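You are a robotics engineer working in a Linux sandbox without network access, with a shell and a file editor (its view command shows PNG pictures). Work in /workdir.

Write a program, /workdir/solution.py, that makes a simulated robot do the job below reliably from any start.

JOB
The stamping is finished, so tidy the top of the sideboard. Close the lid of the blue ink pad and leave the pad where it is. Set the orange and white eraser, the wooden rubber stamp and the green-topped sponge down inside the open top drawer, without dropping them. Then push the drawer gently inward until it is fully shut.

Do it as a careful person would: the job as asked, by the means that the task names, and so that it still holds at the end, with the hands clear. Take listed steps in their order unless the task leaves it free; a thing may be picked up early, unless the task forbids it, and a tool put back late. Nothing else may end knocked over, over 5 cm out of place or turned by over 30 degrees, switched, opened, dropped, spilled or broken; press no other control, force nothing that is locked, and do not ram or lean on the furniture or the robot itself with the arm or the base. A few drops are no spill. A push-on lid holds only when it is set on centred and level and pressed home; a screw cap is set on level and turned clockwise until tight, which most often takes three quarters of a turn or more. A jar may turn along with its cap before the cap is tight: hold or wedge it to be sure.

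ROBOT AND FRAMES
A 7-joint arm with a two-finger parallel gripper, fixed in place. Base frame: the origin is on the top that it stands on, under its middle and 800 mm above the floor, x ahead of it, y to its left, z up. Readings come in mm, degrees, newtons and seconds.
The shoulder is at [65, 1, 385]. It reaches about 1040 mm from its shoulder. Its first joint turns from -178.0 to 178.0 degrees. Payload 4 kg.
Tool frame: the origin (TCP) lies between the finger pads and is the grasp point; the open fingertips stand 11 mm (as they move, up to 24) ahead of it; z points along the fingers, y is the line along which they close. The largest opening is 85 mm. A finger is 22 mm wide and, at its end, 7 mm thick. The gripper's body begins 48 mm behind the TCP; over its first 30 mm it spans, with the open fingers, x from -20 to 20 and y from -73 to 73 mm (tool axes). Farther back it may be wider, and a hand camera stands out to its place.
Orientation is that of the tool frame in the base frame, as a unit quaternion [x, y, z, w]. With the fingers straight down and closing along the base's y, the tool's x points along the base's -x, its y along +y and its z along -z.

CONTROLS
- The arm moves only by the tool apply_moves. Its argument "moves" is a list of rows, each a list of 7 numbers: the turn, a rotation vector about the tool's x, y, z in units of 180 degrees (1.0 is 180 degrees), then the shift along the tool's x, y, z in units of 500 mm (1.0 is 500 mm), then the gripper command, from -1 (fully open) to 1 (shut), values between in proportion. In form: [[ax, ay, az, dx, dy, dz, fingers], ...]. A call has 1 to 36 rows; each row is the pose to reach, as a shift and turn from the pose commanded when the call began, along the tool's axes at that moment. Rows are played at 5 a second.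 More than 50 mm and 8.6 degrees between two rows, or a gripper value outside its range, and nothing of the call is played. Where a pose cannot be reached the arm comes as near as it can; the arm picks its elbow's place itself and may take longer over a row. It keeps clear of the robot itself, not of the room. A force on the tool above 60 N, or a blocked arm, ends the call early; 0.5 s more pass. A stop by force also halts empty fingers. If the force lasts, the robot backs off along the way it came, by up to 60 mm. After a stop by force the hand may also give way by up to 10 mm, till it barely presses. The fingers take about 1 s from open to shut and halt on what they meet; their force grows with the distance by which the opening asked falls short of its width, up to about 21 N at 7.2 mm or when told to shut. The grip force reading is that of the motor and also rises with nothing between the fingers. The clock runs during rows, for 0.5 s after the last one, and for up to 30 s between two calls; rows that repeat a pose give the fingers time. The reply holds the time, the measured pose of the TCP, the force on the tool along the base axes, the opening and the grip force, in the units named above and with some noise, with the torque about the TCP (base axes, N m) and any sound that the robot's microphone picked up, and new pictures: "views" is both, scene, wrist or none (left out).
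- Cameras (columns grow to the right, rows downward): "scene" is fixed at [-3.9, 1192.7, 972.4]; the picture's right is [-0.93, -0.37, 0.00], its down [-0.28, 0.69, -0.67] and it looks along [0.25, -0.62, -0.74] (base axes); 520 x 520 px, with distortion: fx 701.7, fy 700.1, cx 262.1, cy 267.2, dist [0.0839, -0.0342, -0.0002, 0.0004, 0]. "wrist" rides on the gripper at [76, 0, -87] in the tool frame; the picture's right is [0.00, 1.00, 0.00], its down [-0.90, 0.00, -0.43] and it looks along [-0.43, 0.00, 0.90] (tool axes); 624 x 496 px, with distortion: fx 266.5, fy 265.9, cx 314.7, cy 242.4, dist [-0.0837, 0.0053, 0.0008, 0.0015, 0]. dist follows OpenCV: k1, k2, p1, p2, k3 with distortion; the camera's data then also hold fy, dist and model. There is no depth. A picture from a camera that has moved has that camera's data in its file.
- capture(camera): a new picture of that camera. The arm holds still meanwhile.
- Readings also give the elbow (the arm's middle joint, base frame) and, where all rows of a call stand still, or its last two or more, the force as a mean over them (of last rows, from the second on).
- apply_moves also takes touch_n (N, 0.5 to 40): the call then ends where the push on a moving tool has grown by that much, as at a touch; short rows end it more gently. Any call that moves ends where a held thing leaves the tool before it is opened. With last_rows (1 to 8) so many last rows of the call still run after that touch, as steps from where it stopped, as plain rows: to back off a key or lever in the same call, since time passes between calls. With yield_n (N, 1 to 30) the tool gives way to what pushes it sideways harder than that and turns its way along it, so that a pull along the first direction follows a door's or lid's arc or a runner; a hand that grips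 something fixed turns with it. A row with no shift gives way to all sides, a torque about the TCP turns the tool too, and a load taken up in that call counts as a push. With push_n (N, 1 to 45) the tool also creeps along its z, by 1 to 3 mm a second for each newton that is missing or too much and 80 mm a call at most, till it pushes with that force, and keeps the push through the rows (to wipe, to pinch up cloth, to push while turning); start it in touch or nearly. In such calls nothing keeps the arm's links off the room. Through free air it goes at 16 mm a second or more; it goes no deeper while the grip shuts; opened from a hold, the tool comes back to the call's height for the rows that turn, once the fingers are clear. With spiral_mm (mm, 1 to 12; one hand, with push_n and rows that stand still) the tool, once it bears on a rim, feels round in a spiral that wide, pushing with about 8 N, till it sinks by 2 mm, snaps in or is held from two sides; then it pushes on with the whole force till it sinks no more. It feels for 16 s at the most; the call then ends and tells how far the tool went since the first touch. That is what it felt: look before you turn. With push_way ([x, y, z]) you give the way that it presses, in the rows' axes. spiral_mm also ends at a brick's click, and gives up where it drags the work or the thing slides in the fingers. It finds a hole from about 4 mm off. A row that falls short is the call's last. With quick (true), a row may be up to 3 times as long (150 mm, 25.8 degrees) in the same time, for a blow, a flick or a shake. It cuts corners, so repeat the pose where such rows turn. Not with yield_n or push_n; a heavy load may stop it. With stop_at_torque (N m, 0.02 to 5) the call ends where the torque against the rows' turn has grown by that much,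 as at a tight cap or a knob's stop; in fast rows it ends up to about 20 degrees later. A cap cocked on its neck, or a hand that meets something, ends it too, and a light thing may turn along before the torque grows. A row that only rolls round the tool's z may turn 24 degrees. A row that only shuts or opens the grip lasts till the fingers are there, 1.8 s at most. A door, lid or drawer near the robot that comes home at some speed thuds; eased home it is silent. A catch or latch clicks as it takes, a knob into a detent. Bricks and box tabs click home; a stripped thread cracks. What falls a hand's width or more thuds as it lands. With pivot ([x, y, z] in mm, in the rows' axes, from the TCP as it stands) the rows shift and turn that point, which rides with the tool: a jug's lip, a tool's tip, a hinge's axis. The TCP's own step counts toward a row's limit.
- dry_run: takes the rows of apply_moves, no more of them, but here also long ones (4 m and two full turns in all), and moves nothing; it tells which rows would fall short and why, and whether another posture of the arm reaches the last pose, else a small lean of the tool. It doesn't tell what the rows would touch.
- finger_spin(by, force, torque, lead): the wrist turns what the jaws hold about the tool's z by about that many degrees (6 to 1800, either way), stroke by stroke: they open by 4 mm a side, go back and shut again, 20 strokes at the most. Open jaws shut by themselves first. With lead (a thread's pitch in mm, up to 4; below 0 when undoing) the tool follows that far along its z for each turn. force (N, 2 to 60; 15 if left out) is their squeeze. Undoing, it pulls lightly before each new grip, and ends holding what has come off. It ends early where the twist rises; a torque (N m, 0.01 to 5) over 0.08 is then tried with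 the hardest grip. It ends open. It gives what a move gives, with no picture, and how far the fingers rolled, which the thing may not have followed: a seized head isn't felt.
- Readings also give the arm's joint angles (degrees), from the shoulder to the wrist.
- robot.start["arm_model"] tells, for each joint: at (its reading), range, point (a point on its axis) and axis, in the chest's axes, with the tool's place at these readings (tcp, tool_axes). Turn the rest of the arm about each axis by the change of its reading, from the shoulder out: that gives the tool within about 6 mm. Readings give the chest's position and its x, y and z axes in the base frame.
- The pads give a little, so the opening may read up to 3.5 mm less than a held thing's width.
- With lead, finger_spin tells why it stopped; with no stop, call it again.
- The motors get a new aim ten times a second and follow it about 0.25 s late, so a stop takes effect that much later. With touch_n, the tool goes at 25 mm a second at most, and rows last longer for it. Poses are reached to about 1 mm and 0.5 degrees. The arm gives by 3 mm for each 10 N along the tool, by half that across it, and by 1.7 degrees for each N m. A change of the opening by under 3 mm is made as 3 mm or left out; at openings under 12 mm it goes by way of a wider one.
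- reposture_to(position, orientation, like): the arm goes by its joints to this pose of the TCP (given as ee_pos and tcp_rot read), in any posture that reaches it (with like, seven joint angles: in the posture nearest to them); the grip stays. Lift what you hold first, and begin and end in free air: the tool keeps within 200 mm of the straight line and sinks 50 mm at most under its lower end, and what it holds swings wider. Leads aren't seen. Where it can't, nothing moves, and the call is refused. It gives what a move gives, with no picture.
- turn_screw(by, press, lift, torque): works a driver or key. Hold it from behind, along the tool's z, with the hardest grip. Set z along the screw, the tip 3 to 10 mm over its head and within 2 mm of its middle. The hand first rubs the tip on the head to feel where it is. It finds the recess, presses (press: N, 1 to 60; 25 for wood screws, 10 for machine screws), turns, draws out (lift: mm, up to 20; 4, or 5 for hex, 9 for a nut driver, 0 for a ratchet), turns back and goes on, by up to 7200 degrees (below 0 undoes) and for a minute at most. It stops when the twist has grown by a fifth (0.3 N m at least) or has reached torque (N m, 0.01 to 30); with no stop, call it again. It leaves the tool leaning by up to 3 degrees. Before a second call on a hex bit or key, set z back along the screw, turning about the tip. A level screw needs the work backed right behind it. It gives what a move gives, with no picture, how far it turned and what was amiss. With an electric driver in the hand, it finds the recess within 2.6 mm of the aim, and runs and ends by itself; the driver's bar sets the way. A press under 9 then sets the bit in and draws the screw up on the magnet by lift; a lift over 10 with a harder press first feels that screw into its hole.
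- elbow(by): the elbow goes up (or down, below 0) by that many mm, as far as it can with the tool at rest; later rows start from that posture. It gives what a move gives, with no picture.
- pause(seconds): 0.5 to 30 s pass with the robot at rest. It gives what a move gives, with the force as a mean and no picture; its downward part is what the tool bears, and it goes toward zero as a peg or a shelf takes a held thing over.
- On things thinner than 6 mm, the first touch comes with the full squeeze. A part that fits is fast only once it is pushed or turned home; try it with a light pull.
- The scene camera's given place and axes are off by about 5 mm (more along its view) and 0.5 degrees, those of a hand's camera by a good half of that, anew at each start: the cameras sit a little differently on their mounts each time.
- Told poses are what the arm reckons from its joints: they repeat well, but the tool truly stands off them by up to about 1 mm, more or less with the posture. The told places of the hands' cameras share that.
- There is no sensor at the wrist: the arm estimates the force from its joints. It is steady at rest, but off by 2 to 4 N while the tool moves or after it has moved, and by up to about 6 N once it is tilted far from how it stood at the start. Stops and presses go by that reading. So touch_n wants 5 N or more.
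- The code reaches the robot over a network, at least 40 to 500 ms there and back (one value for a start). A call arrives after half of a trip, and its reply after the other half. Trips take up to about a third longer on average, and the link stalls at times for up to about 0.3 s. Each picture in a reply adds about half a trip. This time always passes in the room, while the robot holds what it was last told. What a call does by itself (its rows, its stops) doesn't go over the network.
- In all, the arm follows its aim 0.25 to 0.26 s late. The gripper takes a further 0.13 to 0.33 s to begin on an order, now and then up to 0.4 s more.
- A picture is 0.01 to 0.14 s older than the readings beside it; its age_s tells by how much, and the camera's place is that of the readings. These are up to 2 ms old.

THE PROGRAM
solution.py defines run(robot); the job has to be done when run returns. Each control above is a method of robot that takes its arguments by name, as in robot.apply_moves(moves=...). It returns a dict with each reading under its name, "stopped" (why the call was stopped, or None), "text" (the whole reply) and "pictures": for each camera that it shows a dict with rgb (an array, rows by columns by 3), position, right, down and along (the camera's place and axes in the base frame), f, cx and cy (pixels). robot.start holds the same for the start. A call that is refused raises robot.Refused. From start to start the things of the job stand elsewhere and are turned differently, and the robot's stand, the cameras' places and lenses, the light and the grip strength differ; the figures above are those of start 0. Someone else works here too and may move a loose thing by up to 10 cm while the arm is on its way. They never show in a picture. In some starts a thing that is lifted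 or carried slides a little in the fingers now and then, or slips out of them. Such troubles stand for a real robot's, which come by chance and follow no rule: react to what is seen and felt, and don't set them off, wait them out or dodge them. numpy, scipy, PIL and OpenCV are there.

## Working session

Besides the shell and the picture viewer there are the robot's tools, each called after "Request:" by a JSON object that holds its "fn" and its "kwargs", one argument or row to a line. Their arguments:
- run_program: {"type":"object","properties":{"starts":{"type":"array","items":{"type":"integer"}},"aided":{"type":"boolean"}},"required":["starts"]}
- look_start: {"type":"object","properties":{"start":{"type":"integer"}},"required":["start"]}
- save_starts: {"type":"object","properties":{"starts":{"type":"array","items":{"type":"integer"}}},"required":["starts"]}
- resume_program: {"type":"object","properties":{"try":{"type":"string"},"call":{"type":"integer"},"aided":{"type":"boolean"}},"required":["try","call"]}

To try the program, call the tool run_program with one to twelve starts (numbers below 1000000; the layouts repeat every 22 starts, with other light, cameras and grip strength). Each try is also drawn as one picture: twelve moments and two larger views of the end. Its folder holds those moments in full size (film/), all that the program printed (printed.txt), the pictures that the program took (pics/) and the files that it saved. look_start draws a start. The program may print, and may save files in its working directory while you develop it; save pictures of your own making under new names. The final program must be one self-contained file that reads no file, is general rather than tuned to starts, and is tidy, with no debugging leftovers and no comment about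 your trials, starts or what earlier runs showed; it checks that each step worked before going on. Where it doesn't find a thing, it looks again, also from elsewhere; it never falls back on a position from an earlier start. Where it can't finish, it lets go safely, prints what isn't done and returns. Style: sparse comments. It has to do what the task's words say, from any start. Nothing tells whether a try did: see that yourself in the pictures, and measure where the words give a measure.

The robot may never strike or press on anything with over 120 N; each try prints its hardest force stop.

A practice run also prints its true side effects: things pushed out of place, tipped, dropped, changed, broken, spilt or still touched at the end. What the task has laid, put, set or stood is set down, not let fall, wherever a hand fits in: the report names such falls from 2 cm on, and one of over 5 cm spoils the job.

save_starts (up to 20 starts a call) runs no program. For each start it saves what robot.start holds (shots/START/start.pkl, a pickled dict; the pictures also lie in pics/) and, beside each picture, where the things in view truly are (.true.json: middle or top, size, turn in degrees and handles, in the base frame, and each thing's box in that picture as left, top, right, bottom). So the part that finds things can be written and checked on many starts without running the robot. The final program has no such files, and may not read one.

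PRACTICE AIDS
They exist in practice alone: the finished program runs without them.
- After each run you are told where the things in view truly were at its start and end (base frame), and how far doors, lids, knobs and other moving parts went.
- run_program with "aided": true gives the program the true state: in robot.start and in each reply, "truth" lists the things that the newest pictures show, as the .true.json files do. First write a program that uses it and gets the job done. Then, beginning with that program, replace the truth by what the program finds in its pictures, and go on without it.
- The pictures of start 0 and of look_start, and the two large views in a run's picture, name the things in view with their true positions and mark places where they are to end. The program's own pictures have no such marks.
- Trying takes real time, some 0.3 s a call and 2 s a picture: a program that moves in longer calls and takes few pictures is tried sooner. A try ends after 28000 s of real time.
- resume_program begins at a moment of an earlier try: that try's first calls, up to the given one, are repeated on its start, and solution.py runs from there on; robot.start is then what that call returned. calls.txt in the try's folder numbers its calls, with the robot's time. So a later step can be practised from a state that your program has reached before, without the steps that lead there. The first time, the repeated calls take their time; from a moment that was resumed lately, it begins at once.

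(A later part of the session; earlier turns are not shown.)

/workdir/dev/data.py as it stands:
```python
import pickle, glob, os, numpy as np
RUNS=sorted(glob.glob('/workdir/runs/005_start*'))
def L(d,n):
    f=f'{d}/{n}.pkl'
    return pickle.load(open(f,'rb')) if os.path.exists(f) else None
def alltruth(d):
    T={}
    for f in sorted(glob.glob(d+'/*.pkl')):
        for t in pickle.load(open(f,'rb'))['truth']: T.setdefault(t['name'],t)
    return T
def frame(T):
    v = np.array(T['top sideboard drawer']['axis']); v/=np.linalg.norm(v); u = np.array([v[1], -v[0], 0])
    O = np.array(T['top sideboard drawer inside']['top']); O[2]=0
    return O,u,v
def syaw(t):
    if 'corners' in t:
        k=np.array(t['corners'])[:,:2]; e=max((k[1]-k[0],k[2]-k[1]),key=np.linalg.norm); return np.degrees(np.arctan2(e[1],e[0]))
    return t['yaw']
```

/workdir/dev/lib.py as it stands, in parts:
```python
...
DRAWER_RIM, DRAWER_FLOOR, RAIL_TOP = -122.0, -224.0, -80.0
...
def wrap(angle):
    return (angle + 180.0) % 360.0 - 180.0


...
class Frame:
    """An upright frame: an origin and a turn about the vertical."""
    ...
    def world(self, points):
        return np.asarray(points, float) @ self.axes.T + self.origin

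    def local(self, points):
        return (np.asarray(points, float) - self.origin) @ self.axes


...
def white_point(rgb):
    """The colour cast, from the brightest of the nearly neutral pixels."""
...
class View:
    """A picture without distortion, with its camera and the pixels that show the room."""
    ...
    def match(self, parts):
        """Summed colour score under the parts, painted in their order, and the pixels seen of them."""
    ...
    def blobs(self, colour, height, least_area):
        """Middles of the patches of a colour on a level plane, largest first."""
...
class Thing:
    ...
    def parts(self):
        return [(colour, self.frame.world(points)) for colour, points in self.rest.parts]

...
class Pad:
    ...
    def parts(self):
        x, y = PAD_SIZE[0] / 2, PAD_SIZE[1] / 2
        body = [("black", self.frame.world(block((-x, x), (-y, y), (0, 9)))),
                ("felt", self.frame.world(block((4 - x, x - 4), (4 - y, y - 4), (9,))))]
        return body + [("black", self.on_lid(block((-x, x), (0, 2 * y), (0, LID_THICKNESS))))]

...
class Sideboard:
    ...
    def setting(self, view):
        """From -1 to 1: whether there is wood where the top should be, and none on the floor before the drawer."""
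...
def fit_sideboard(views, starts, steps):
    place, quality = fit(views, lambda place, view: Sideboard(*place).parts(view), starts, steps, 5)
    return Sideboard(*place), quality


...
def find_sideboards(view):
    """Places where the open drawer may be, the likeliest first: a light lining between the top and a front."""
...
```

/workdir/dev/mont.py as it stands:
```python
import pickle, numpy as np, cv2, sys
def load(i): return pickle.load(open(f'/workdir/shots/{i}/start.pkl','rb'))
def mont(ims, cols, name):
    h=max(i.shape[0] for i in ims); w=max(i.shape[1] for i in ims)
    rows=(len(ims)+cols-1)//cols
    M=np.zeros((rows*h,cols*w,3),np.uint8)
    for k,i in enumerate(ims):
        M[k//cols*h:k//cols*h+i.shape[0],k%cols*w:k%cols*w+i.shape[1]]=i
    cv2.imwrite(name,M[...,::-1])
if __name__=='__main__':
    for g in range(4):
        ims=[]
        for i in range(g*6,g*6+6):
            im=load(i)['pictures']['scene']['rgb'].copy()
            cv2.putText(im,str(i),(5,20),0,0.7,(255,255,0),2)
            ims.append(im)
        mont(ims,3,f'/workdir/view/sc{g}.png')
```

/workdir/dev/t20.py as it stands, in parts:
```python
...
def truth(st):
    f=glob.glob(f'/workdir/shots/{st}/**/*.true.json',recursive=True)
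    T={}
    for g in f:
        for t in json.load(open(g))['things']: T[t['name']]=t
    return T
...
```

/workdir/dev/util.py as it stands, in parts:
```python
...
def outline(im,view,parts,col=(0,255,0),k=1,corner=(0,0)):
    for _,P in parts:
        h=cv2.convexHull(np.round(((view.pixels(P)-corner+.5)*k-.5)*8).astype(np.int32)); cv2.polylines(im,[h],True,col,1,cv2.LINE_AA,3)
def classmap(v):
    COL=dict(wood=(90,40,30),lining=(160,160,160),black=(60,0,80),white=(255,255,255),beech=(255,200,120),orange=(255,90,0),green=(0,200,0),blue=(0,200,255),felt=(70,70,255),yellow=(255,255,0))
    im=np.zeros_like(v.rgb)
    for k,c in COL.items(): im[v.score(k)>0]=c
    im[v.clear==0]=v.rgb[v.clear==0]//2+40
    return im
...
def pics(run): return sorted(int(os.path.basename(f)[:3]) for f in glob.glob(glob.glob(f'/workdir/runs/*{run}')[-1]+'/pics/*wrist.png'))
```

```bash
cd /workdir; cat src/c_things.py; cat src/e_arm.py
```

```text
# ---------------------------------------------------------------- what is in the room

class Rest:
    """One way in which a thing can lie, with its grips as (point, the tool's yaw, width)."""

    def __init__(self, parts, tipped=0.0, grips=None, firm=True):
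        parts = [(colour, points @ turn("x", tipped).T) for colour, points in parts]
        corners = np.concatenate([points for _, points in parts])
        low, high = corners.min(axis=0), corners.max(axis=0)
        foot = np.r_[(low + high)[:2] / 2, low[2]]
        self.parts = [(colour, points - foot) for colour, points in parts]
        self.size = length, width, height = high - low
        self.firm = firm
        across = [((x * length, 0.0, height / 2), 0.0, width) for x in (0, -0.15, 0.15, -0.29, 0.29, -0.4, 0.4)]
        self.grips, self.end_grips = (grips, []) if grips else (across[:-2], across[-2:])
        if not grips and length < 70:
            self.grips.append(((0.0, 0.0, height / 2), 90.0, length))


def eraser_parts(width, height):
    across = (-width / 2, width / 2)
    return [(None, block((-31, -28), across, (0, height))), ("orange", block((-28, 10), across, (0, height))),
            ("grey", block((10, 31), across, (2, height - 2))),
            ("white", block((10, 31), across, (height - 2, height)))]


SPONGE = [("yellow", rounded(90, 60, (0, 23), 4)), ("green", rounded(90, 60, (24, 32), 4))]
STAMP = [(None, rounded(58, 28, (0, 4), 2)), ("beech", rounded(60, 30, (4, 20), 2)),
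         ("beech", drum(8, (20, 48))), ("beech", ball(16, 61))]

SEEN = 0.4

# For each thing: its telling colours, the height at which they show, and the ways it can lie.
THINGS = {
    "eraser": (("orange",), 8, [Rest(eraser_parts(22, 12)), Rest(eraser_parts(12, 22))]),
    "stamp": (("beech",), 35, [Rest(STAMP, 0, [((0.0, 0.0, 61.0), angle, 32.0) for angle in range(0, 180, 30)]),
                               Rest(STAMP, 90, [((0.0, 26.0, 18.0), 90.0, 61.0), ((0.0, -22.0, 16.0), 90.0, 32.0)])]),
    "sponge": (("green", "yellow"), 28, [Rest(SPONGE, tipped, firm=False) for tipped in (0, 90, 180)]),
}


class Thing:
    def __init__(self, name, rest, frame, quality=1.0):
        self.name, self.rest, self.frame, self.quality = name, rest, frame, quality

    def parts(self):
        return [(colour, self.frame.world(points)) for colour, points in self.rest.parts]

    def solids(self):
        return [post_round(self.frame, points) for _, points in self.rest.parts]


def fit_thing(name, rest, views, starts, floor, steps=(8, 8, 16)):
    def paint(place, view):
        return far_first(Thing(name, rest, Frame(*place, floor)).parts(), view)

    place, quality = fit(views, paint, starts, steps)
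    thing = Thing(name, rest, Frame(*place, floor))
    thing.quality = quality * explained(thing, views)
    return thing


def explained(thing, views):
    """The share of the thing's colours round it that its outline covers."""
    inside = around = 0
    for view in views:
        patch = np.logical_or.reduce([view.score(colour) > 0.5 for colour in THINGS[thing.name][0]])
        outline = np.zeros_like(view.clear)
        for _, points in thing.parts():
            view.fill(outline, points, 1)
        reach = int(12 * view.focal / np.linalg.norm(thing.frame.origin - view.position)) + 2
        inside += np.count_nonzero(patch & (cv2.dilate(outline, np.ones((3, 3), np.uint8)) > 0))
        around += np.count_nonzero(patch & (cv2.dilate(outline, np.ones((2 * reach + 1,) * 2, np.uint8)) > 0))
    return inside / max(around, 1)


def find_thing(name, views, floor, allowed):
    """The best match for a thing that lies on a level floor where allowed(point) holds, or None."""
    colours, height, rests = THINGS[name]
    spots = []
    for view in views:
        for point in view.blobs(colours[0], floor + height, 100)[:6]:
            if allowed(point) and all(np.linalg.norm(point - spot) > 30 for spot in spots):
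                spots.append(point)
    found = []
    for rest in rests:
        for spot in spots[:8]:
            thing = fit_thing(name, rest, views, [(*spot[:2], yaw) for yaw in range(0, 360, 45)], floor)
            thing.quality *= 1.0 if rest is rests[0] else 0.9
            found += [thing] if allowed(thing.frame.origin) else []
        if found and max(thing.quality for thing in found) > 0.75:
            break
    best = max(found, key=lambda thing: thing.quality, default=None)
    return best if best and best.quality > SEEN else None


def follow(thing, views):
    """The thing fitted anew from where it was, or None if it is not there. Behind the slab it is taken on trust."""
    corners = np.concatenate([points for _, points in thing.parts()])
    rays = np.array([np.linspace(view.position, corners, 60) for view in views])
    if (SLAB.distance(rays).min(axis=1) < 0).mean() > 0.4:
        return thing
    x, y, floor = thing.frame.origin
    seen = fit_thing(thing.name, thing.rest, views, [(x, y, thing.frame.yaw)], floor, (4, 4, 8))
    near = np.linalg.norm(seen.frame.origin - thing.frame.origin) < 14 and abs(seen.frame.yaw - thing.frame.yaw) < 20
    return seen if near and seen.quality > SEEN else None


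class Pad:
    """The ink pad; its frame's y points from the hinge to the front."""

    def __init__(self, x, y, yaw, angle):
        self.frame, self.angle = Frame(x, y, yaw), angle
        self.hinge = np.array([0, -PAD_SIZE[1] / 2, HINGE_HEIGHT])

    def on_lid(self, points, angle=None):
        return self.frame.world(np.asarray(points) @ turn("x", self.angle if angle is None else angle).T + self.hinge)

    def parts(self):
        x, y = PAD_SIZE[0] / 2, PAD_SIZE[1] / 2
        body = [("black", self.frame.world(block((-x, x), (-y, y), (0, 9)))),
                ("felt", self.frame.world(block((4 - x, x - 4), (4 - y, y - 4), (9,))))]
        return body + [("black", self.on_lid(block((-x, x), (0, 2 * y), (0, LID_THICKNESS))))]

    def solids(self):
        return [post_round(self.frame, self.frame.local(points)) for _, points in self.parts()]


def fit_pad(views, starts, steps=(8, 8, 12, 12)):
    place, quality = fit(views, lambda place, _: Pad(*place).parts(), starts, steps)
    return Pad(*place), quality


def find_pad(views, allowed):
    spots = [point for view in views for point in view.blobs("felt", 9, 1500)[:2] if allowed(point)]
    starts = [(*spot[:2], yaw, 100) for spot in spots for yaw in range(0, 360, 30)]
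    if not starts:
        return None
    pad, quality = fit_pad(views, starts)
    return pad if quality > 0.55 else None


class Sideboard:
    def __init__(self, x, y, yaw, pulled):
        self.place, self.frame, self.face = (x, y, yaw, pulled), Frame(x, y, yaw), SHUT_FACE + pulled

    def parts(self, view):
        wall, back = INSIDE_HALF + 19, self.face - FRONT_THICKNESS
        box = block((-wall, wall), (max(self.face - 290, -90), self.face - 14), (DRAWER_FLOOR, DRAWER_RIM))
        front = block((-FRONT_HALF, FRONT_HALF), (back, self.face), (DRAWER_FLOOR - 15, FRONT_TOP))
        rails = [("lining", block((side * (INSIDE_HALF + 2), side * (INSIDE_HALF + 10)), (0, back),
                                  (DRAWER_RIM, RAIL_TOP - 4))) for side in (1, -1)]
        parts = [*rails, ("lining", box), ("wood", front)]
        if self.frame.local(view.position)[1] < back:
            parts.reverse()
        parts += [(None, block((-400, 400), (-300, 0), (-TOP_THICKNESS, 0))),
                  ("wood", block((-160, 160), (-25, 0), (-TOP_THICKNESS, 0)))]
        return [(colour, self.frame.world(points)) for colour, points in parts]

    def solids(self):
        inner, outside = self.face + INSIDE_FRONT, (-FRONT_HALF, FRONT_HALF)
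        return [post(self.frame, (-FAR, FAR), (-FAR, 0), 0),
                post(self.frame, outside, (self.face - FRONT_THICKNESS, self.face), FRONT_TOP),
                post(self.frame, outside, (inner, self.face), DRAWER_RIM),
                post(self.frame, (INSIDE_HALF, FRONT_HALF), (0, self.face), RAIL_TOP),
                post(self.frame, (-FRONT_HALF, -INSIDE_HALF), (0, self.face), RAIL_TOP)]

    def wall(self):
        return post(self.frame, (-FAR, FAR), (-FAR, -TOP_DEPTH), FAR)

    def setting(self, view):
        """From -1 to 1: whether there is wood where the top should be, and none on the floor before the drawer."""
        top = block(range(-300, 201, 25), range(-380, -10, 25), (0,))
        floor = block(range(-600, 601, 60), self.face + np.arange(60, 600, 60), (ROOM_FLOOR,))
        means = []
        for points in (top, floor):
            pixels = view.pixels(self.frame.world(points))[None]
            means.append(sample(view.score("wood"), pixels).sum() / max(sample(view.clear, pixels).sum(), 5))
        return (means[0] - means[1]) / 2

    def on_top(self, point, margin=0.0):
        x, y, _ = self.frame.local(point)
        return -TOP_DEPTH - margin < y < margin and abs(x) < 700

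    def in_drawer(self, point):
        x, y, _ = self.frame.local(point)
        return abs(x) < INSIDE_HALF and INSIDE_BACK < y - self.face < INSIDE_FRONT


def fit_sideboard(views, starts, steps):
    place, quality = fit(views, lambda place, view: Sideboard(*place).parts(view), starts, steps, 5)
    return Sideboard(*place), quality


def refit_sideboard(view, board):
    """Fits along the sideboard's own axes, with the top's edge and the drawer's front apart."""
    def moved(x, y, yaw, front):
        return Sideboard(*board.frame.world((x, y, 0))[:2], board.frame.yaw + yaw, board.face - SHUT_FACE + front - y)

    starts = [(x, 0, 0, 0) for x in (0, -25, 25)]
    return moved(*fit([view], lambda change, view: moved(*change).parts(view), starts, (10, 8, 2, 8), 5)[0])


def find_sideboards(view):
    """Places where the open drawer may be, the likeliest first: a light lining between the top and a front."""
    found = []
    spots = [spot for spot in view.blobs("lining", DRAWER_RIM - 30, 6000) if 320 < np.hypot(*spot[:2]) < 1000]
    for spot, side in itertools.product(spots[:4], (1, -1)):
        frames = [Frame(*Frame(*spot[:2], yaw).world((0, -60, 0))[:2], yaw) for yaw in range(0, 360, 6)]
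        bases = [frame.local((0, 0, 0)) for frame in frames]
        starts = [(*frame.origin[:2], frame.yaw, 200) for frame, base in zip(frames, bases)
                  if -TOP_DEPTH < base[1] < 0 < side * base[0]]
        if starts:
            board, quality = fit_sideboard([view], starts, (30, 30, 6, 0))
            found += [(quality + board.setting(view), board)] if board.on_top((0, 0, 0)) else []
    return [board for rank, board in sorted(found, key=lambda item: -item[0]) if rank > 0.7]


def find_cups(views, board):
    """Solids for mugs and glasses, from the rings of their rims."""
    grid = board.frame.world(lattice(np.arange(-560, 560, 2.0), np.arange(-TOP_DEPTH - 20, 20, 2.0), CUP_HEIGHT))
    x, y, _ = np.moveaxis(lattice(np.arange(-48, 49, 2.0), np.arange(-48, 49, 2.0), 0), -1, 0)
    ring, angle = np.exp(-((np.hypot(x, y) - CUP_RADIUS) / 2.5) ** 2), np.arctan2(y, x)
    ring /= ring.sum()
    votes = seen = 0
    for view in views:
        gx, gy, clear = view.flattened(grid)
        weight = clear / (gx ** 2 + gy ** 2 + 0.02 ** 2)
        votes += cv2.filter2D((gx ** 2 - gy ** 2) * weight, -1, ring * np.cos(2 * angle))
        votes += cv2.filter2D(2 * gx * gy * weight, -1, ring * np.sin(2 * angle))
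        seen += cv2.filter2D(clear.astype(np.float32), -1, ring)
    score = votes / np.maximum(seen, 1.0)
    cups = []
    while score.max() > (0.44 if len(views) > 1 else 0.56):
        middle = grid[np.unravel_index(score.argmax(), score.shape)]
        score[np.linalg.norm(grid - middle, axis=-1) < 1.8 * CUP_RADIUS] = 0
        cups.append(cup_solids(middle, views))
    return cups


def cup_solids(middle, views):
    body, handle = drum(CUP_RADIUS + 4, (0, CUP_HEIGHT + 3), 16), block((60, 70), (-5, 5), (30, 70))
    frames = [Frame(*middle[:2], yaw) for yaw in range(0, 360, 6)]
    scores = [sum(view.match([("blue", frame.world(handle)), (None, frame.world(body))])[0] for view in views)
              for frame in frames]
    frame = frames[np.argmax(scores)]
    solids = [post(frame, (0,), (0,), CUP_HEIGHT + 3, CUP_RADIUS + 3)]
    return solids + ([post(frame, (0, 64), (0,), CUP_HEIGHT - 8, 9)] if max(scores) > 10 else [])


def find_scale(views, board):
    length, width, height = SCALE_SIZE

    def paint(place, view):
        return [("glossy white", Frame(*place).world(rounded(length, width, (height,), 10)))]

    spots = [spot for view in views for spot in view.blobs("glossy white", height, 6000)[:2] if board.on_top(spot)]
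    if not spots:
        return []
    place, quality = fit(views, paint, [(*spot[:2], yaw) for spot in spots for yaw in range(0, 180, 45)], (20, 20, 12))
    return [post_round(Frame(*place), rounded(length, width, (height + 5,), 0))] if quality > 0.5 else []


def find_contents(view, board):
    """Solids for what lies on the drawer's floor: raised things, and flat yellow ones."""
    xs, ys = np.arange(14 - INSIDE_HALF, INSIDE_HALF - 14), np.arange(-10, board.face + INSIDE_FRONT - 20)
    grid = board.frame.world(lattice(xs, ys, DRAWER_FLOOR + 5))
    gx, gy, _ = view.flattened(grid)
    flat = (sample(view.score("yellow"), view.pixels(grid)) > 0).astype(np.uint8)
    flat = cv2.morphologyEx(flat, cv2.MORPH_CLOSE, np.ones((21, 21), np.uint8))
    raised = (np.hypot(gx, gy) > 0.027) & (cv2.dilate(flat, np.ones((11, 11), np.uint8)) == 0)
    raised = cv2.morphologyEx(raised.astype(np.uint8), cv2.MORPH_CLOSE, np.ones((15, 15), np.uint8))

    def solids(mask, halo):
        outlines, _ = cv2.findContours(mask, cv2.RETR_EXTERNAL, cv2.CHAIN_APPROX_SIMPLE)
        boxes = [cv2.minAreaRect(outline) for outline in outlines if cv2.contourArea(outline) > 120]
        return [post(Frame(*board.frame.world((xs[0] + x, ys[0] + y, 0))[:2], board.frame.yaw + yaw),
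                     (halo - length / 2, length / 2 - halo), (halo - width / 2, width / 2 - halo), DRAWER_FLOOR + 20)
                for (x, y), (length, width), yaw in boxes]

    return solids(raised, 3), solids(flat, 0)


# ---------------------------------------------------------------- the arm

class Arm:
    def __init__(self, robot):
        self.robot, self.asked, self.wall = robot, FULL_OPENING, None
        self.read(robot.start)

    def read(self, reply):
        self.axes = Rotation.from_quat(reply["tcp_rot"]).as_matrix()
        yaw, pitch, roll = Rotation.from_matrix(self.axes).as_euler("ZYX", degrees=True)
        self.pose = np.r_[reply["ee_pos"], yaw, -pitch, wrap(roll - 180)]
        self.joints = np.array(reply["joint angles"])
        self.pose = unwound(self.pose, self.joints[4] + self.joints[6])
        self.flip = 180 * np.sign(self.joints[4]) if abs(self.joints[4]) > 90 and self.joints[5] < 0 else 0
        self.opening, self.grip = reply["opening"], reply["gripper_force"]
        self.elbow, self.heard = np.array(reply["elbow"]), reply.get("heard") or ""
        self.force = np.array(reply["ft_force"])  # dev
        open("trace.txt", "a").write(f"{reply['time']:.1f} {self.pose.round().tolist()} q {np.round(reply['joint angles']).tolist()} w {round(float(self.wall.distance(np.array(reply['elbow'])))) if self.wall else 0} f {self.force.tolist()} o {self.opening} {self.grip} {self.heard} {str(reply.get('stopped'))[:70]}\n".replace(".0,", ",").replace(".0]", "]"))  # dev
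        return reply.get("stopped")

    def rows(self, path):
        turns = Rotation.from_matrix(self.axes.T @ tool_axes(path)).as_rotvec() / np.pi
        for before, after in zip(turns, turns[1:]):
            if np.linalg.norm(after - before) > 1:
                after *= 1 - 2 / np.linalg.norm(after)
        shifts = (path[:, :3] - self.pose[:3]) @ self.axes / 500
        return np.c_[turns, shifts, np.full(len(path), 1 - 2 * self.asked / FULL_OPENING)].tolist()

    def can(self, poses):
        path = between([self.pose, *poses], 60, 20)
        path = path[np.unique(np.linspace(0, len(path) - 1, 36).round().astype(int))]
        text = self.robot.dry_run(moves=self.rows(path))["text"]
        if "fall short" in text: open("trace.txt", "a").write(f"DRY {self.pose.round()} {poses[-1].round()} {len(poses)} {text[:300]}\n")  # dev
        return "fall short" not in text

    def wall_gap(self, point):
        return self.wall.distance(point) if self.wall else FAR

    def move(self, poses, step=35.0, touch=None, smooth=False):
        """Goes through the poses, resting at each unless smooth. Returns why it was stopped, or None.

        The elbow swings as the arm sees fit, so no call is long enough to bring it to the wall.
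        """
        poses = np.array([self.pose, *poses])
        poses[1:, 3] -= 360 * np.round((poses[1, 3] - poses[0, 3]) / 360)
        path, swing = between(poses if smooth else np.repeat(poses, 2, axis=0)[1:], step, 7), 0.7
        if self.wall and elbow_room(path, self.wall).min() < 170:
            path, swing = between([self.pose, *path], 8, 1.5), 3.0
        options = {"touch_n": touch} if touch else {}
        while len(path):
            gap = self.wall_gap(self.elbow)
            lengths = np.linalg.norm(np.diff(np.r_[[self.pose], path], axis=0) * (1, 1, 1, 5, 9, 9), axis=1)
            count = np.clip(np.searchsorted(swing * np.cumsum(lengths), gap - 70), 1, 36)
            stopped = self.read(self.robot.apply_moves(moves=self.rows(path[:count]), **options))
            if stopped:
                return stopped
            path = path[count:]
            self.closest = min(getattr(self, "closest", 999), self.wall_gap(self.elbow))  # dev
            if self.pose[2] > 0:
                self.raise_elbow()
            if self.wall_gap(self.elbow) < min(75, gap - 2):
                return "the elbow is too near the wall"
        return None

    def go(self, poses, step=35.0, **options):
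        stopped = self.move(poses, step, **options)
        if stopped:
            raise Setback(stopped)
        if np.linalg.norm(self.pose[:3] - poses[-1][:3]) > 8:
            raise Setback("the arm fell short of its goal")

    def fingers(self, opening):
        self.asked = opening
        self.read(self.robot.apply_moves(moves=[[0] * 6 + [1 - 2 * opening / FULL_OPENING]] * 3))

    def wait(self, seconds):
        self.read(self.robot.pause(seconds=seconds))

    def flip_back(self):
        like = self.joints * (1, 1, 1, 1, 1, -1, 1) + (0, 0, 0, 0, -self.flip, 0, self.flip)
        stopped = self.read(self.robot.reposture_to(position=self.pose[:3].tolist(), like=like.tolist(),
                                                    orientation=Rotation.from_matrix(self.axes).as_quat().tolist()))
        if stopped:
            raise Setback(stopped)

    def raise_elbow(self):
        """Brings the elbow back over the line from shoulder to wrist, unless that takes it near the wall."""
        side = np.cross(UP, shoulder_to_wrist(self.pose))
        offset = side * ((self.elbow - SHOULDER) @ side) / (side @ side)
        now, then = self.wall_gap(self.elbow), self.wall_gap(self.elbow - offset)
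        if np.linalg.norm(offset) > (20 if now < 130 else 45) and then > min(now, 150):
            self.read(self.robot.elbow(by=200))
```

```bash
cd /workdir; cat dev/util.py dev/t20.py; ls; ls runs 2>/dev/null | wc -l; ls shots | wc -l
```

```text
from lib import *
from data import *
from mont import mont
def toolpose(st, pic):
    p0=st['pictures']['wrist']; A0=np.array([p0[k] for k in ('right','down','along')]); R0=Rotation.from_quat(st['tcp_rot']).as_matrix()
    A=np.array([pic[k] for k in ('right','down','along')])
    R=A.T@A0@R0
    return np.array(pic['position'])-R@[76,0,-86.7], R
def wview(st,pic,white,shift=(0,0,0),w=85,zoom=1):
    p,R=toolpose(st,pic)
    return View(pic,white,shift,[q@R.T+p for q in finger_parts(w)]+ROBOT_OUTLINE,zoom)
def W(d,n): return L(d,n)['pictures']['wrist']
def outline(im,view,parts,col=(0,255,0),k=1,corner=(0,0)):
    for _,P in parts:
        h=cv2.convexHull(np.round(((view.pixels(P)-corner+.5)*k-.5)*8).astype(np.int32)); cv2.polylines(im,[h],True,col,1,cv2.LINE_AA,3)
def classmap(v):
    COL=dict(wood=(90,40,30),lining=(160,160,160),black=(60,0,80),white=(255,255,255),beech=(255,200,120),orange=(255,90,0),green=(0,200,0),blue=(0,200,255),felt=(70,70,255),yellow=(255,255,0))
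    im=np.zeros_like(v.rgb)
    for k,c in COL.items(): im[v.score(k)>0]=c
    im[v.clear==0]=v.rgb[v.clear==0]//2+40
    return im
import json
def P(run,n,c='wrist'):
    d=glob.glob(f'/workdir/runs/*{run}')[-1]
    j=json.load(open(f'{d}/pics/{n:03d}_{c}.json')); j['rgb']=cv2.imread(f'{d}/pics/{n:03d}_{c}.png')[...,::-1].copy(); return j
def pv(run,n,white=None,shift=(0,0,0),w=85,zoom=1):
    p0=P(sorted(os.path.basename(os.path.dirname(os.path.dirname(f))) for f in glob.glob('/workdir/runs/*start'+run.split('start')[1]+'/pics/000_wrist.png'))[0],0); pic=P(run,n); A0=np.array([p0[k] for k in ('right','down','along')]); A=np.array([pic[k] for k in ('right','down','along')])
    R=A.T@A0@np.diag([-1.,1,-1]); p=np.array(pic['position'])-R@CAMERA
    v=View(pic,white or white_point(pic['rgb']),shift,[q@R.T+p for q in finger_parts(w)]+ROBOT_OUTLINE,zoom); v.tool=(p,R); return v
def pics(run): return sorted(int(os.path.basename(f)[:3]) for f in glob.glob(glob.glob(f'/workdir/runs/*{run}')[-1]+'/pics/*wrist.png'))
from util import *
import sys
def truth(st):
    f=glob.glob(f'/workdir/shots/{st}/**/*.true.json',recursive=True)
    T={}
    for g in f:
        for t in json.load(open(g))['things']: T[t['name']]=t
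    return T
if __name__=='__main__':
  for run in sys.argv[1:]:
    n=pics(run)[1:4]
    white=white_point(P(run,n[0])['rgb'])
    vs=[pv(run,k,white) for k in n]
    sh=mount_shift(vs,[v.tool for v in vs])
    T=truth(int(run.split('start')[1])%22)
    d=T['top sideboard drawer inside']; yaw=d['yaw']+180 if 'yaw' in d else None
    if yaw is None: print(d); break
    c=d.get('top',d.get('centre')); F=Frame(c[0],c[1],yaw); F=Frame(*F.world((0,-20,0))[:2],yaw)
    vs=[pv(run,k,white,sh) for k in n]
    b,q=fit_sideboard(vs[:1],[(*F.origin[:2],F.yaw,220)],(10,6,2,8))
    print(run,'shift',sh.round(1),'board err',F.local(b.frame.origin).round(1),round(b.frame.yaw-F.yaw,2),round(b.face),round(q,2))
    for k in pics(run)[1:8]:
        v=pv(run,k,white,sh); out=[]
        for name,tn in (('eraser','eraser'),('stamp','rubber stamp'),('sponge','sponge')):
            t=find_thing(name,[v],0,lambda p:np.linalg.norm(p[:2]-T[tn]['centre'][:2])<70)
            if t and t.quality>.75:
                e=t.frame.origin-np.r_[T[tn]['centre'][:2],0]; out.append((name,(e@v.tool[1])[:2].round(1).tolist()))
        print('  ',k,round(v.position[2]),out)
__pycache__
build.sh
dev
pics
runs
shots
solution.py
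src
start0
view
119
41
```

```bash
cd /workdir
cat > dev/t50.py <<'E'
from util import *
from t20 import truth
import pickle,sys
def true_board(n):
    d=truth(n%22)['top sideboard drawer inside']; yaw=d['yaw']+180; F=Frame(*d['top'][:2],yaw)
    return Sideboard(*F.world((0,-20,0))[:2],yaw,220)
def scenes():
    out={}
    for f in sorted(glob.glob('/workdir/shots/*/start.pkl')):
        out[int(f.split('/')[-2])]=f
    for f in sorted(glob.glob('/workdir/runs/*/pics/000_scene.png')):
        out.setdefault(int(f.split('/')[-3].split('start')[1].split('_')[0]),f)
    return out
def load(f,cam='scene'):
    if f.endswith('pkl'): return pickle.load(open(f,'rb'))['pictures'][cam]
    f=f.replace('scene',cam)
    j=json.load(open(f[:-3]+'json')); j['rgb']=cv2.imread(f)[...,::-1].copy(); return j
def err(b,T): return np.linalg.norm((b.frame.origin-T.frame.origin)[:2]), abs(wrap(b.frame.yaw-T.frame.yaw))
if __name__=='__main__':
    S=scenes(); print(len(S)); bad=0
    for n,f in sorted(S.items(),key=lambda x:(x[0]%22,x[0])):
        if len(sys.argv)>1 and str(n) not in sys.argv[1:]: continue
        p=load(f); v=View(p,white_point(p['rgb']),zoom=.5); T=true_board(n)
        bs=find_sideboards(v); e=[err(b,T) for b in bs]
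        ok=[a<90 and y<15 for a,y in e]
        if not ok or not ok[0] or len(sys.argv)>1: print(n,n%22,[(round(a),round(y)) for a,y in e],flush=True)
E
cd dev; time python t50.py
```

```text
133
66 0 [(99, 0)]
2 2 [(97, 1), (96, 0)]
112 2 []
135 3 [(239, 148), (232, 151), (26, 2)]
70 4 []
6 6 [(437, 35), (39, 0)]
116 6 [(98, 1)]
138 6 [(94, 0)]
227 7 [(528, 18)]
140 8 [(96, 0)]
184 8 [(94, 2)]
142 10 [(112, 0)]
121 11 [(97, 0)]
123 13 [(96, 1)]
39 17 [(447, 34), (68, 0)]
real	1m24.678s
user	1m22.704s
sys	0m0.656s
```

```bash
cd /workdir/dev; cat mont.py; cat > t51.py <<'E'
from t50 import *
S=scenes(); ims=[]
for n in map(int,sys.argv[1:]):
    p=load(S[n]); w=white_point(p['rgb']); v=View(p,w,zoom=.5); T=true_board(n)
    print(n,np.round(w,2),'true q',np.round(v.match(T.parts(v)),0), round(T.setting(v),2), [s[:2].round() for s in v.blobs("lining", DRAWER_RIM - 30, 6000)], T.frame.world((0,60,0))[:2].round())
    im=v.rgb.copy(); outline(im,v,T.parts(v)[:4]); ims+= [im,classmap(v)]
ims=np.vstack([np.hstack(ims[i:i+4]) for i in range(0,len(ims),4)])
cv2.imwrite('../view/a.png',ims[...,::-1])
E
python t51.py 227 112 70 135 6 39
```

```text
import pickle, numpy as np, cv2, sys
def load(i): return pickle.load(open(f'/workdir/shots/{i}/start.pkl','rb'))
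def mont(ims, cols, name):
    h=max(i.shape[0] for i in ims); w=max(i.shape[1] for i in ims)
    rows=(len(ims)+cols-1)//cols
    M=np.zeros((rows*h,cols*w,3),np.uint8)
    for k,i in enumerate(ims):
        M[k//cols*h:k//cols*h+i.shape[0],k%cols*w:k%cols*w+i.shape[1]]=i
    cv2.imwrite(name,M[...,::-1])
if __name__=='__main__':
    for g in range(4):
        ims=[]
        for i in range(g*6,g*6+6):
            im=load(i)['pictures']['scene']['rgb'].copy()
            cv2.putText(im,str(i),(5,20),0,0.7,(255,255,0),2)
            ims.append(im)
        mont(ims,3,f'/workdir/view/sc{g}.png')
227 [0.03 0.05] true q [2628. 6408.] 0.75 [array([ -799., -1900.]), array([-228.,  259.]), array([ -194., -1117.]), array([653., 388.]), array([227., 454.]), array([ -775., -3329.]), array([389., 457.])] [257. 521.]
112 [0.05 0.06] true q [ 1596. 10260.] 0.64 [array([-1824.,  -955.]), array([-168.,  328.]), array([420., 227.]), array([ 651., -119.])] [500. 237.]
70 [0.07 0.08] true q [ 4628. 13796.] 0.25 [array([-1682.,  -977.]), array([445., 164.]), array([ 696., -187.]), array([-30., 245.]), array([542.,  34.])] [500. 187.]
135 [-0.03  0.03] true q [ 6572. 12913.] 0.23 [array([529., 143.]), array([1200., -224.]), array([ 1851., -3473.]), array([ 231., -500.])] [550. 187.]
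6 [0.06 0.05] true q [ 8108. 12436.] 0.33 [array([-1262., -3806.]), array([ -126., -1857.]), array([252., 502.]), array([-196.,  329.]), array([666., 450.])] [221. 557.]
39 [-0.03  0.02] true q [ 3007. 11029.] 0.4 [array([-1157.,  -725.]), array([-1655., -1733.]), array([504., 129.]), array([ 760., -201.]), array([133., 318.])] [550. 187.]
```

View /workdir/view/a.png

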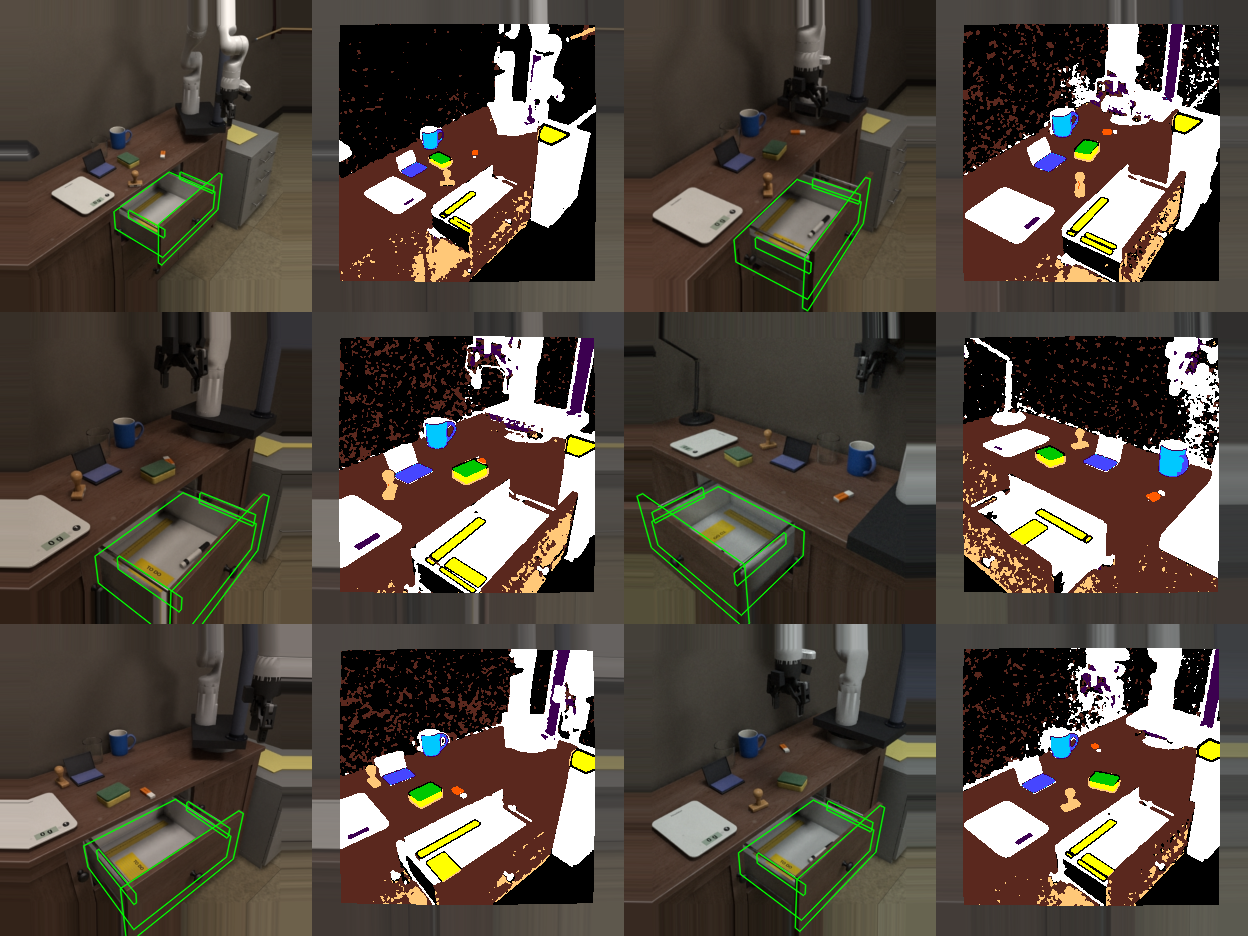

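```bash
cd /workdir/dev; cat > t52.py <<'E'
from t50 import *
rows=[]
for d in sorted(glob.glob('/workdir/runs/0[1-9]*_start*')):
    run=os.path.basename(d); n=int(run.split('start')[1])
    if int(run[:3])<14 or not os.path.exists(d+'/pics/000_scene.png'): continue
    ks=pics(run)[1:3]
    if not ks: continue
    T=true_board(n); v=pv(run,ks[0],zoom=.7)
    p,R=v.tool; loc=T.frame.local(p)
    if np.linalg.norm(loc[:2]-(0,90))<250:
        r=T.frame; starts=[(*r.world((x,0,0))[:2],r.yaw,200) for x in (0,-60,60)]
        b,q=fit_sideboard([v],starts,(20,20,4,20))
        print(run,loc.round(),'q %.2f set %.2f'%(q,b.setting(v)),'face',round(b.face),np.round(err(b,T)),round(v.match(b.parts(v))[1]/v.clear.sum(),2))
    else: print(run,'elsewhere',loc.round())
E
python t52.py
```

```text
014_start110 [-63. 108. 230.] q 0.77 set 0.54 face 214 [7. 0.] 0.18
014_start116 [-160.   99.  229.] q 0.73 set 0.74 face 207 [4. 0.] 0.18
014_start117 [-89.  89. 230.] q 0.71 set 0.57 face 210 [3. 0.] 0.18
014_start118 [-66. 105. 230.] q 0.69 set 0.64 face 210 [3. 0.] 0.18
014_start119 [-138.   83.  230.] q 0.73 set 0.57 face 210 [1. 0.] 0.19
014_start120 [-34.  95. 231.] q 0.77 set 0.56 face 212 [6. 0.] 0.17
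017_start121 [-153.  119.  230.] q 0.69 set 0.72 face 210 [0. 0.] 0.19
017_start123 [-158.   93.  231.] q 0.79 set 0.57 face 215 [6. 0.] 0.19
017_start124 [-73. 101. 229.] q 0.76 set 0.62 face 208 [3. 0.] 0.18
017_start125 [-46. 104. 230.] q 0.78 set 0.67 face 212 [8. 0.] 0.18
017_start126 [-68.  90. 230.] q 0.78 set 0.57 face 211 [1. 0.] 0.18
017_start127 [-95.  95. 230.] q 0.73 set 0.63 face 211 [1. 0.] 0.19
017_start128 [-84. 101. 230.] q 0.71 set 0.63 face 213 [7. 0.] 0.18
017_start129 [-25.  90. 230.] q 0.80 set 0.60 face 212 [3. 0.] 0.17
017_start130 [-42. 113. 230.] q 0.74 set 0.66 face 211 [3. 0.] 0.17
017_start131 [-63.  99. 231.] q 0.73 set 0.61 face 210 [4. 0.] 0.18
017_start140 [-155.  108.  229.] q 0.80 set 0.71 face 210 [1. 0.] 0.19
018_start124 [-73. 100. 230.] q 0.77 set 0.62 face 209 [7. 0.] 0.18
020_start132 [-67. 110. 230.] q 0.73 set 0.53 face 208 [2. 0.] 0.18
020_start133 [-42.  92. 230.] q 0.75 set 0.68 face 212 [4. 0.] 0.17
020_start134 [-50.  96. 230.] q 0.75 set 0.55 face 211 [4. 0.] 0.18
020_start135 elsewhere [-228. -189.  230.]
020_start136 [-106.   87.  230.] q 0.71 set 0.55 face 209 [4. 0.] 0.19
020_start137 [-79.  89. 230.] q 0.68 set 0.53 face 208 [1. 0.] 0.18
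020_start138 [-155.   89.  230.] q 0.73 set 0.70 face 210 [1. 0.] 0.19
020_start139 [-108.   89.  229.] q 0.67 set 0.59 face 209 [2. 0.] 0.19
020_start141 [-66.  92. 230.] q 0.70 set 0.64 face 208 [5. 0.] 0.18
020_start142 [-168.  116.  230.] q 0.73 set 0.67 face 210 [1. 0.] 0.18
020_start144 [-31. 100. 230.] q 0.72 set 0.56 face 211 [2. 0.] 0.17
020_start146 [-99.  98. 230.] q 0.75 set 0.59 face 210 [5. 0.] 0.19
021_start123456 [-61. 108. 230.] q 0.74 set 0.61 face 211 [15.  0.] 0.18
021_start2017 [-76. 106. 231.] q 0.76 set 0.66 face 209 [7. 0.] 0.18
021_start30451 [-60. 109. 230.] q 0.71 set 0.58 face 214 [3. 0.] 0.18
021_start4242 [-59. 111. 230.] q 0.74 set 0.64 face 209 [1. 0.] 0.18
021_start500123 [-129.  101.  230.] q 0.75 set 0.65 face 211 [6. 0.] 0.19
021_start77003 [-43. 105. 230.] q 0.71 set 0.62 face 210 [3. 0.] 0.17
021_start8675 [-93.  86. 230.] q 0.72 set 0.57 face 211 [4. 0.] 0.19
021_start999001 [-92. 105. 230.] q 0.74 set 0.58 face 212 [4. 0.] 0.19
022_start66 [-157.  111.  229.] q 0.72 set 0.58 face 210 [3. 0.] 0.19
022_start70 [-80. -15. 360.] q 0.75 set 0.63 face 210 [4. 0.] 0.13
022_start73 [-67. 108. 230.] q 0.74 set 0.62 face 211 [2. 0.] 0.18
022_start75 [-51.  90. 229.] q 0.72 set 0.59 face 208 [5. 0.] 0.17
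022_start76 [-63.  99. 230.] q 0.78 set 0.60 face 210 [2. 0.] 0.18
022_start82 [-62. 101. 230.] q 0.75 set 0.62 face 209 [4. 0.] 0.18
024_start118 [-65. 106. 231.] q 0.70 set 0.64 face 210 [3. 0.] 0.18
024_start124 [-74. 101. 230.] q 0.75 set 0.62 face 210 [8. 0.] 0.18
024_start75 [-51.  91. 229.] q 0.73 set 0.59 face 207 [5. 0.] 0.17
024_start76 [-63.  99. 230.] q 0.77 set 0.60 face 210 [0. 0.] 0.18
025_start118 [-63. 105. 230.] q 0.71 set 0.64 face 209 [3. 0.] 0.18
025_start124 [-74. 101. 230.] q 0.75 set 0.62 face 210 [8. 0.] 0.18
033_start154 [-66. 103. 230.] q 0.74 set 0.57 face 210 [2. 0.] 0.18
033_start155 [-53. 108. 230.] q 0.75 set 0.71 face 210 [3. 0.] 0.18
033_start156 [-46. 101. 230.] q 0.71 set 0.61 face 208 [5. 0.] 0.17
033_start157 [-48. 110. 230.] q 0.78 set 0.54 face 209 [1. 0.] 0.17
033_start162 [-66.  94. 230.] q 0.72 set 0.57 face 210 [7. 0.] 0.18
033_start168 [-58. 107. 230.] q 0.72 set 0.60 face 210 [2. 0.] 0.18
033_start170 [-72. 108. 230.] q 0.76 set 0.61 face 206 [5. 0.] 0.18
033_start171 [-118.  105.  230.] q 0.71 set 0.66 face 207 [3. 0.] 0.19
033_start172 [-141.   92.  230.] q 0.70 set 0.60 face 211 [4. 0.] 0.19
033_start173 [-57. 109. 230.] q 0.79 set 0.63 face 209 [3. 0.] 0.18
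034_start178 [-37.  98. 230.] q 0.76 set 0.53 face 212 [4. 0.] 0.17
034_start184 [-157.   93.  231.] q 0.76 set 0.67 face 210 [2. 0.] 0.19
034_start190 [-125.  106.  230.] q 0.75 set 0.58 face 210 [4. 0.] 0.19
034_start192 [-66. 108. 230.] q 0.77 set 0.60 face 219 [14.  0.] 0.19
034_start193 [-142.  106.  230.] q 0.70 set 0.69 face 211 [2. 0.] 0.19
034_start194 [-55. 103. 231.] q 0.73 set 0.68 face 210 [1. 0.] 0.17
034_start200 [-55. 105. 230.] q 0.74 set 0.59 face 211 [5. 0.] 0.18
034_start206 [-125.  103.  229.] q 0.74 set 0.69 face 209 [2. 0.] 0.19
034_start212 [-57. 110. 230.] q 0.71 set 0.58 face 210 [2. 0.] 0.18
034_start216 [-72.  96. 230.] q 0.68 set 0.63 face 211 [3. 0.] 0.18
035_start224 [-126.   92.  231.] q 0.76 set 0.56 face 214 [5. 0.] 0.19
035_start225 [-72. 105. 230.] q 0.66 set 0.57 face 210 [2. 0.] 0.18
035_start226 [-75. 111. 231.] q 0.73 set 0.70 face 206 [11.  0.] 0.17
035_start227 elsewhere [-590.  218.  230.]
035_start229 [-55. 109. 230.] q 0.75 set 0.63 face 214 [7. 0.] 0.18
035_start230 [-63. 107. 230.] q 0.75 set 0.59 face 209 [4. 0.] 0.18
035_start231 [-48.  91. 230.] q 0.77 set 0.63 face 216 [1. 0.] 0.18
035_start232 [-143.  102.  230.] q 0.72 set 0.62 face 210 [4. 0.] 0.19
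035_start233 [-63. 101. 230.] q 0.74 set 0.60 face 214 [6. 0.] 0.18
035_start235 [-52. 104. 230.] q 0.76 set 0.67 face 209 [4. 0.] 0.18
035_start240 [-61.  90. 230.] q 0.71 set 0.63 face 210 [2. 0.] 0.18
035_start241 [-106.  100.  230.] q 0.73 set 0.60 face 214 [3. 0.] 0.19
```

```bash
cd /workdir/dev; cat > t53.py <<'E'
from t50 import *
ims=[]
for run,n in (('035_start227',227),('020_start135',135),('022_start70',70)):
    p=load(f'/workdir/runs/{run}/pics/000_scene.png'); cs=find_sideboards(View(p,white_point(p['rgb']),zoom=.5)); T=true_board(n)
    for k,c in zip(pics(run)[1:3],(cs+[T,T])[:2]):
        v=pv(run,k,zoom=.7); r=c.frame; starts=[(*r.world((x,0,0))[:2],r.yaw,200) for x in (0,-60,60)]
        b,q=fit_sideboard([v],starts,(20,20,4,20))
        print(run,k,'q %.2f set %.2f'%(q,b.setting(v)),'face',round(b.face),np.round(err(b,T)),np.round(err(b,c)),round(v.match(b.parts(v))[1]/v.clear.sum(),2),np.round(white_point(P(run,k)['rgb']),2))
        im=v.rgb.copy(); outline(im,v,b.parts(v)[:4]); ims.append(im)
mont(ims,3,'../view/a.png')
E
python t53.py
```

```text
035_start227 16 q 0.57 set 0.60 face 358 [490.   2.] [39. 16.] 0.31 [0.09 0.23]
035_start227 26 q 0.76 set 0.50 face 181 [243.   9.] [243.   9.] 0.0 [0.09 0.23]
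020_start135 9 q 0.40 set -0.43 face 220 [211. 116.] [110.  32.] 0.21 [0.06 0.06]
020_start135 12 q 0.40 set -0.43 face 221 [208. 115.] [110.  36.] 0.21 [0.06 0.06]
022_start70 4 q 0.75 set 0.63 face 210 [4. 0.] [4. 0.] 0.13 [0.06 0.07]
022_start70 14 q 0.72 set 0.56 face 208 [3. 0.] [3. 0.] 0.17 [0.06 0.07]
```

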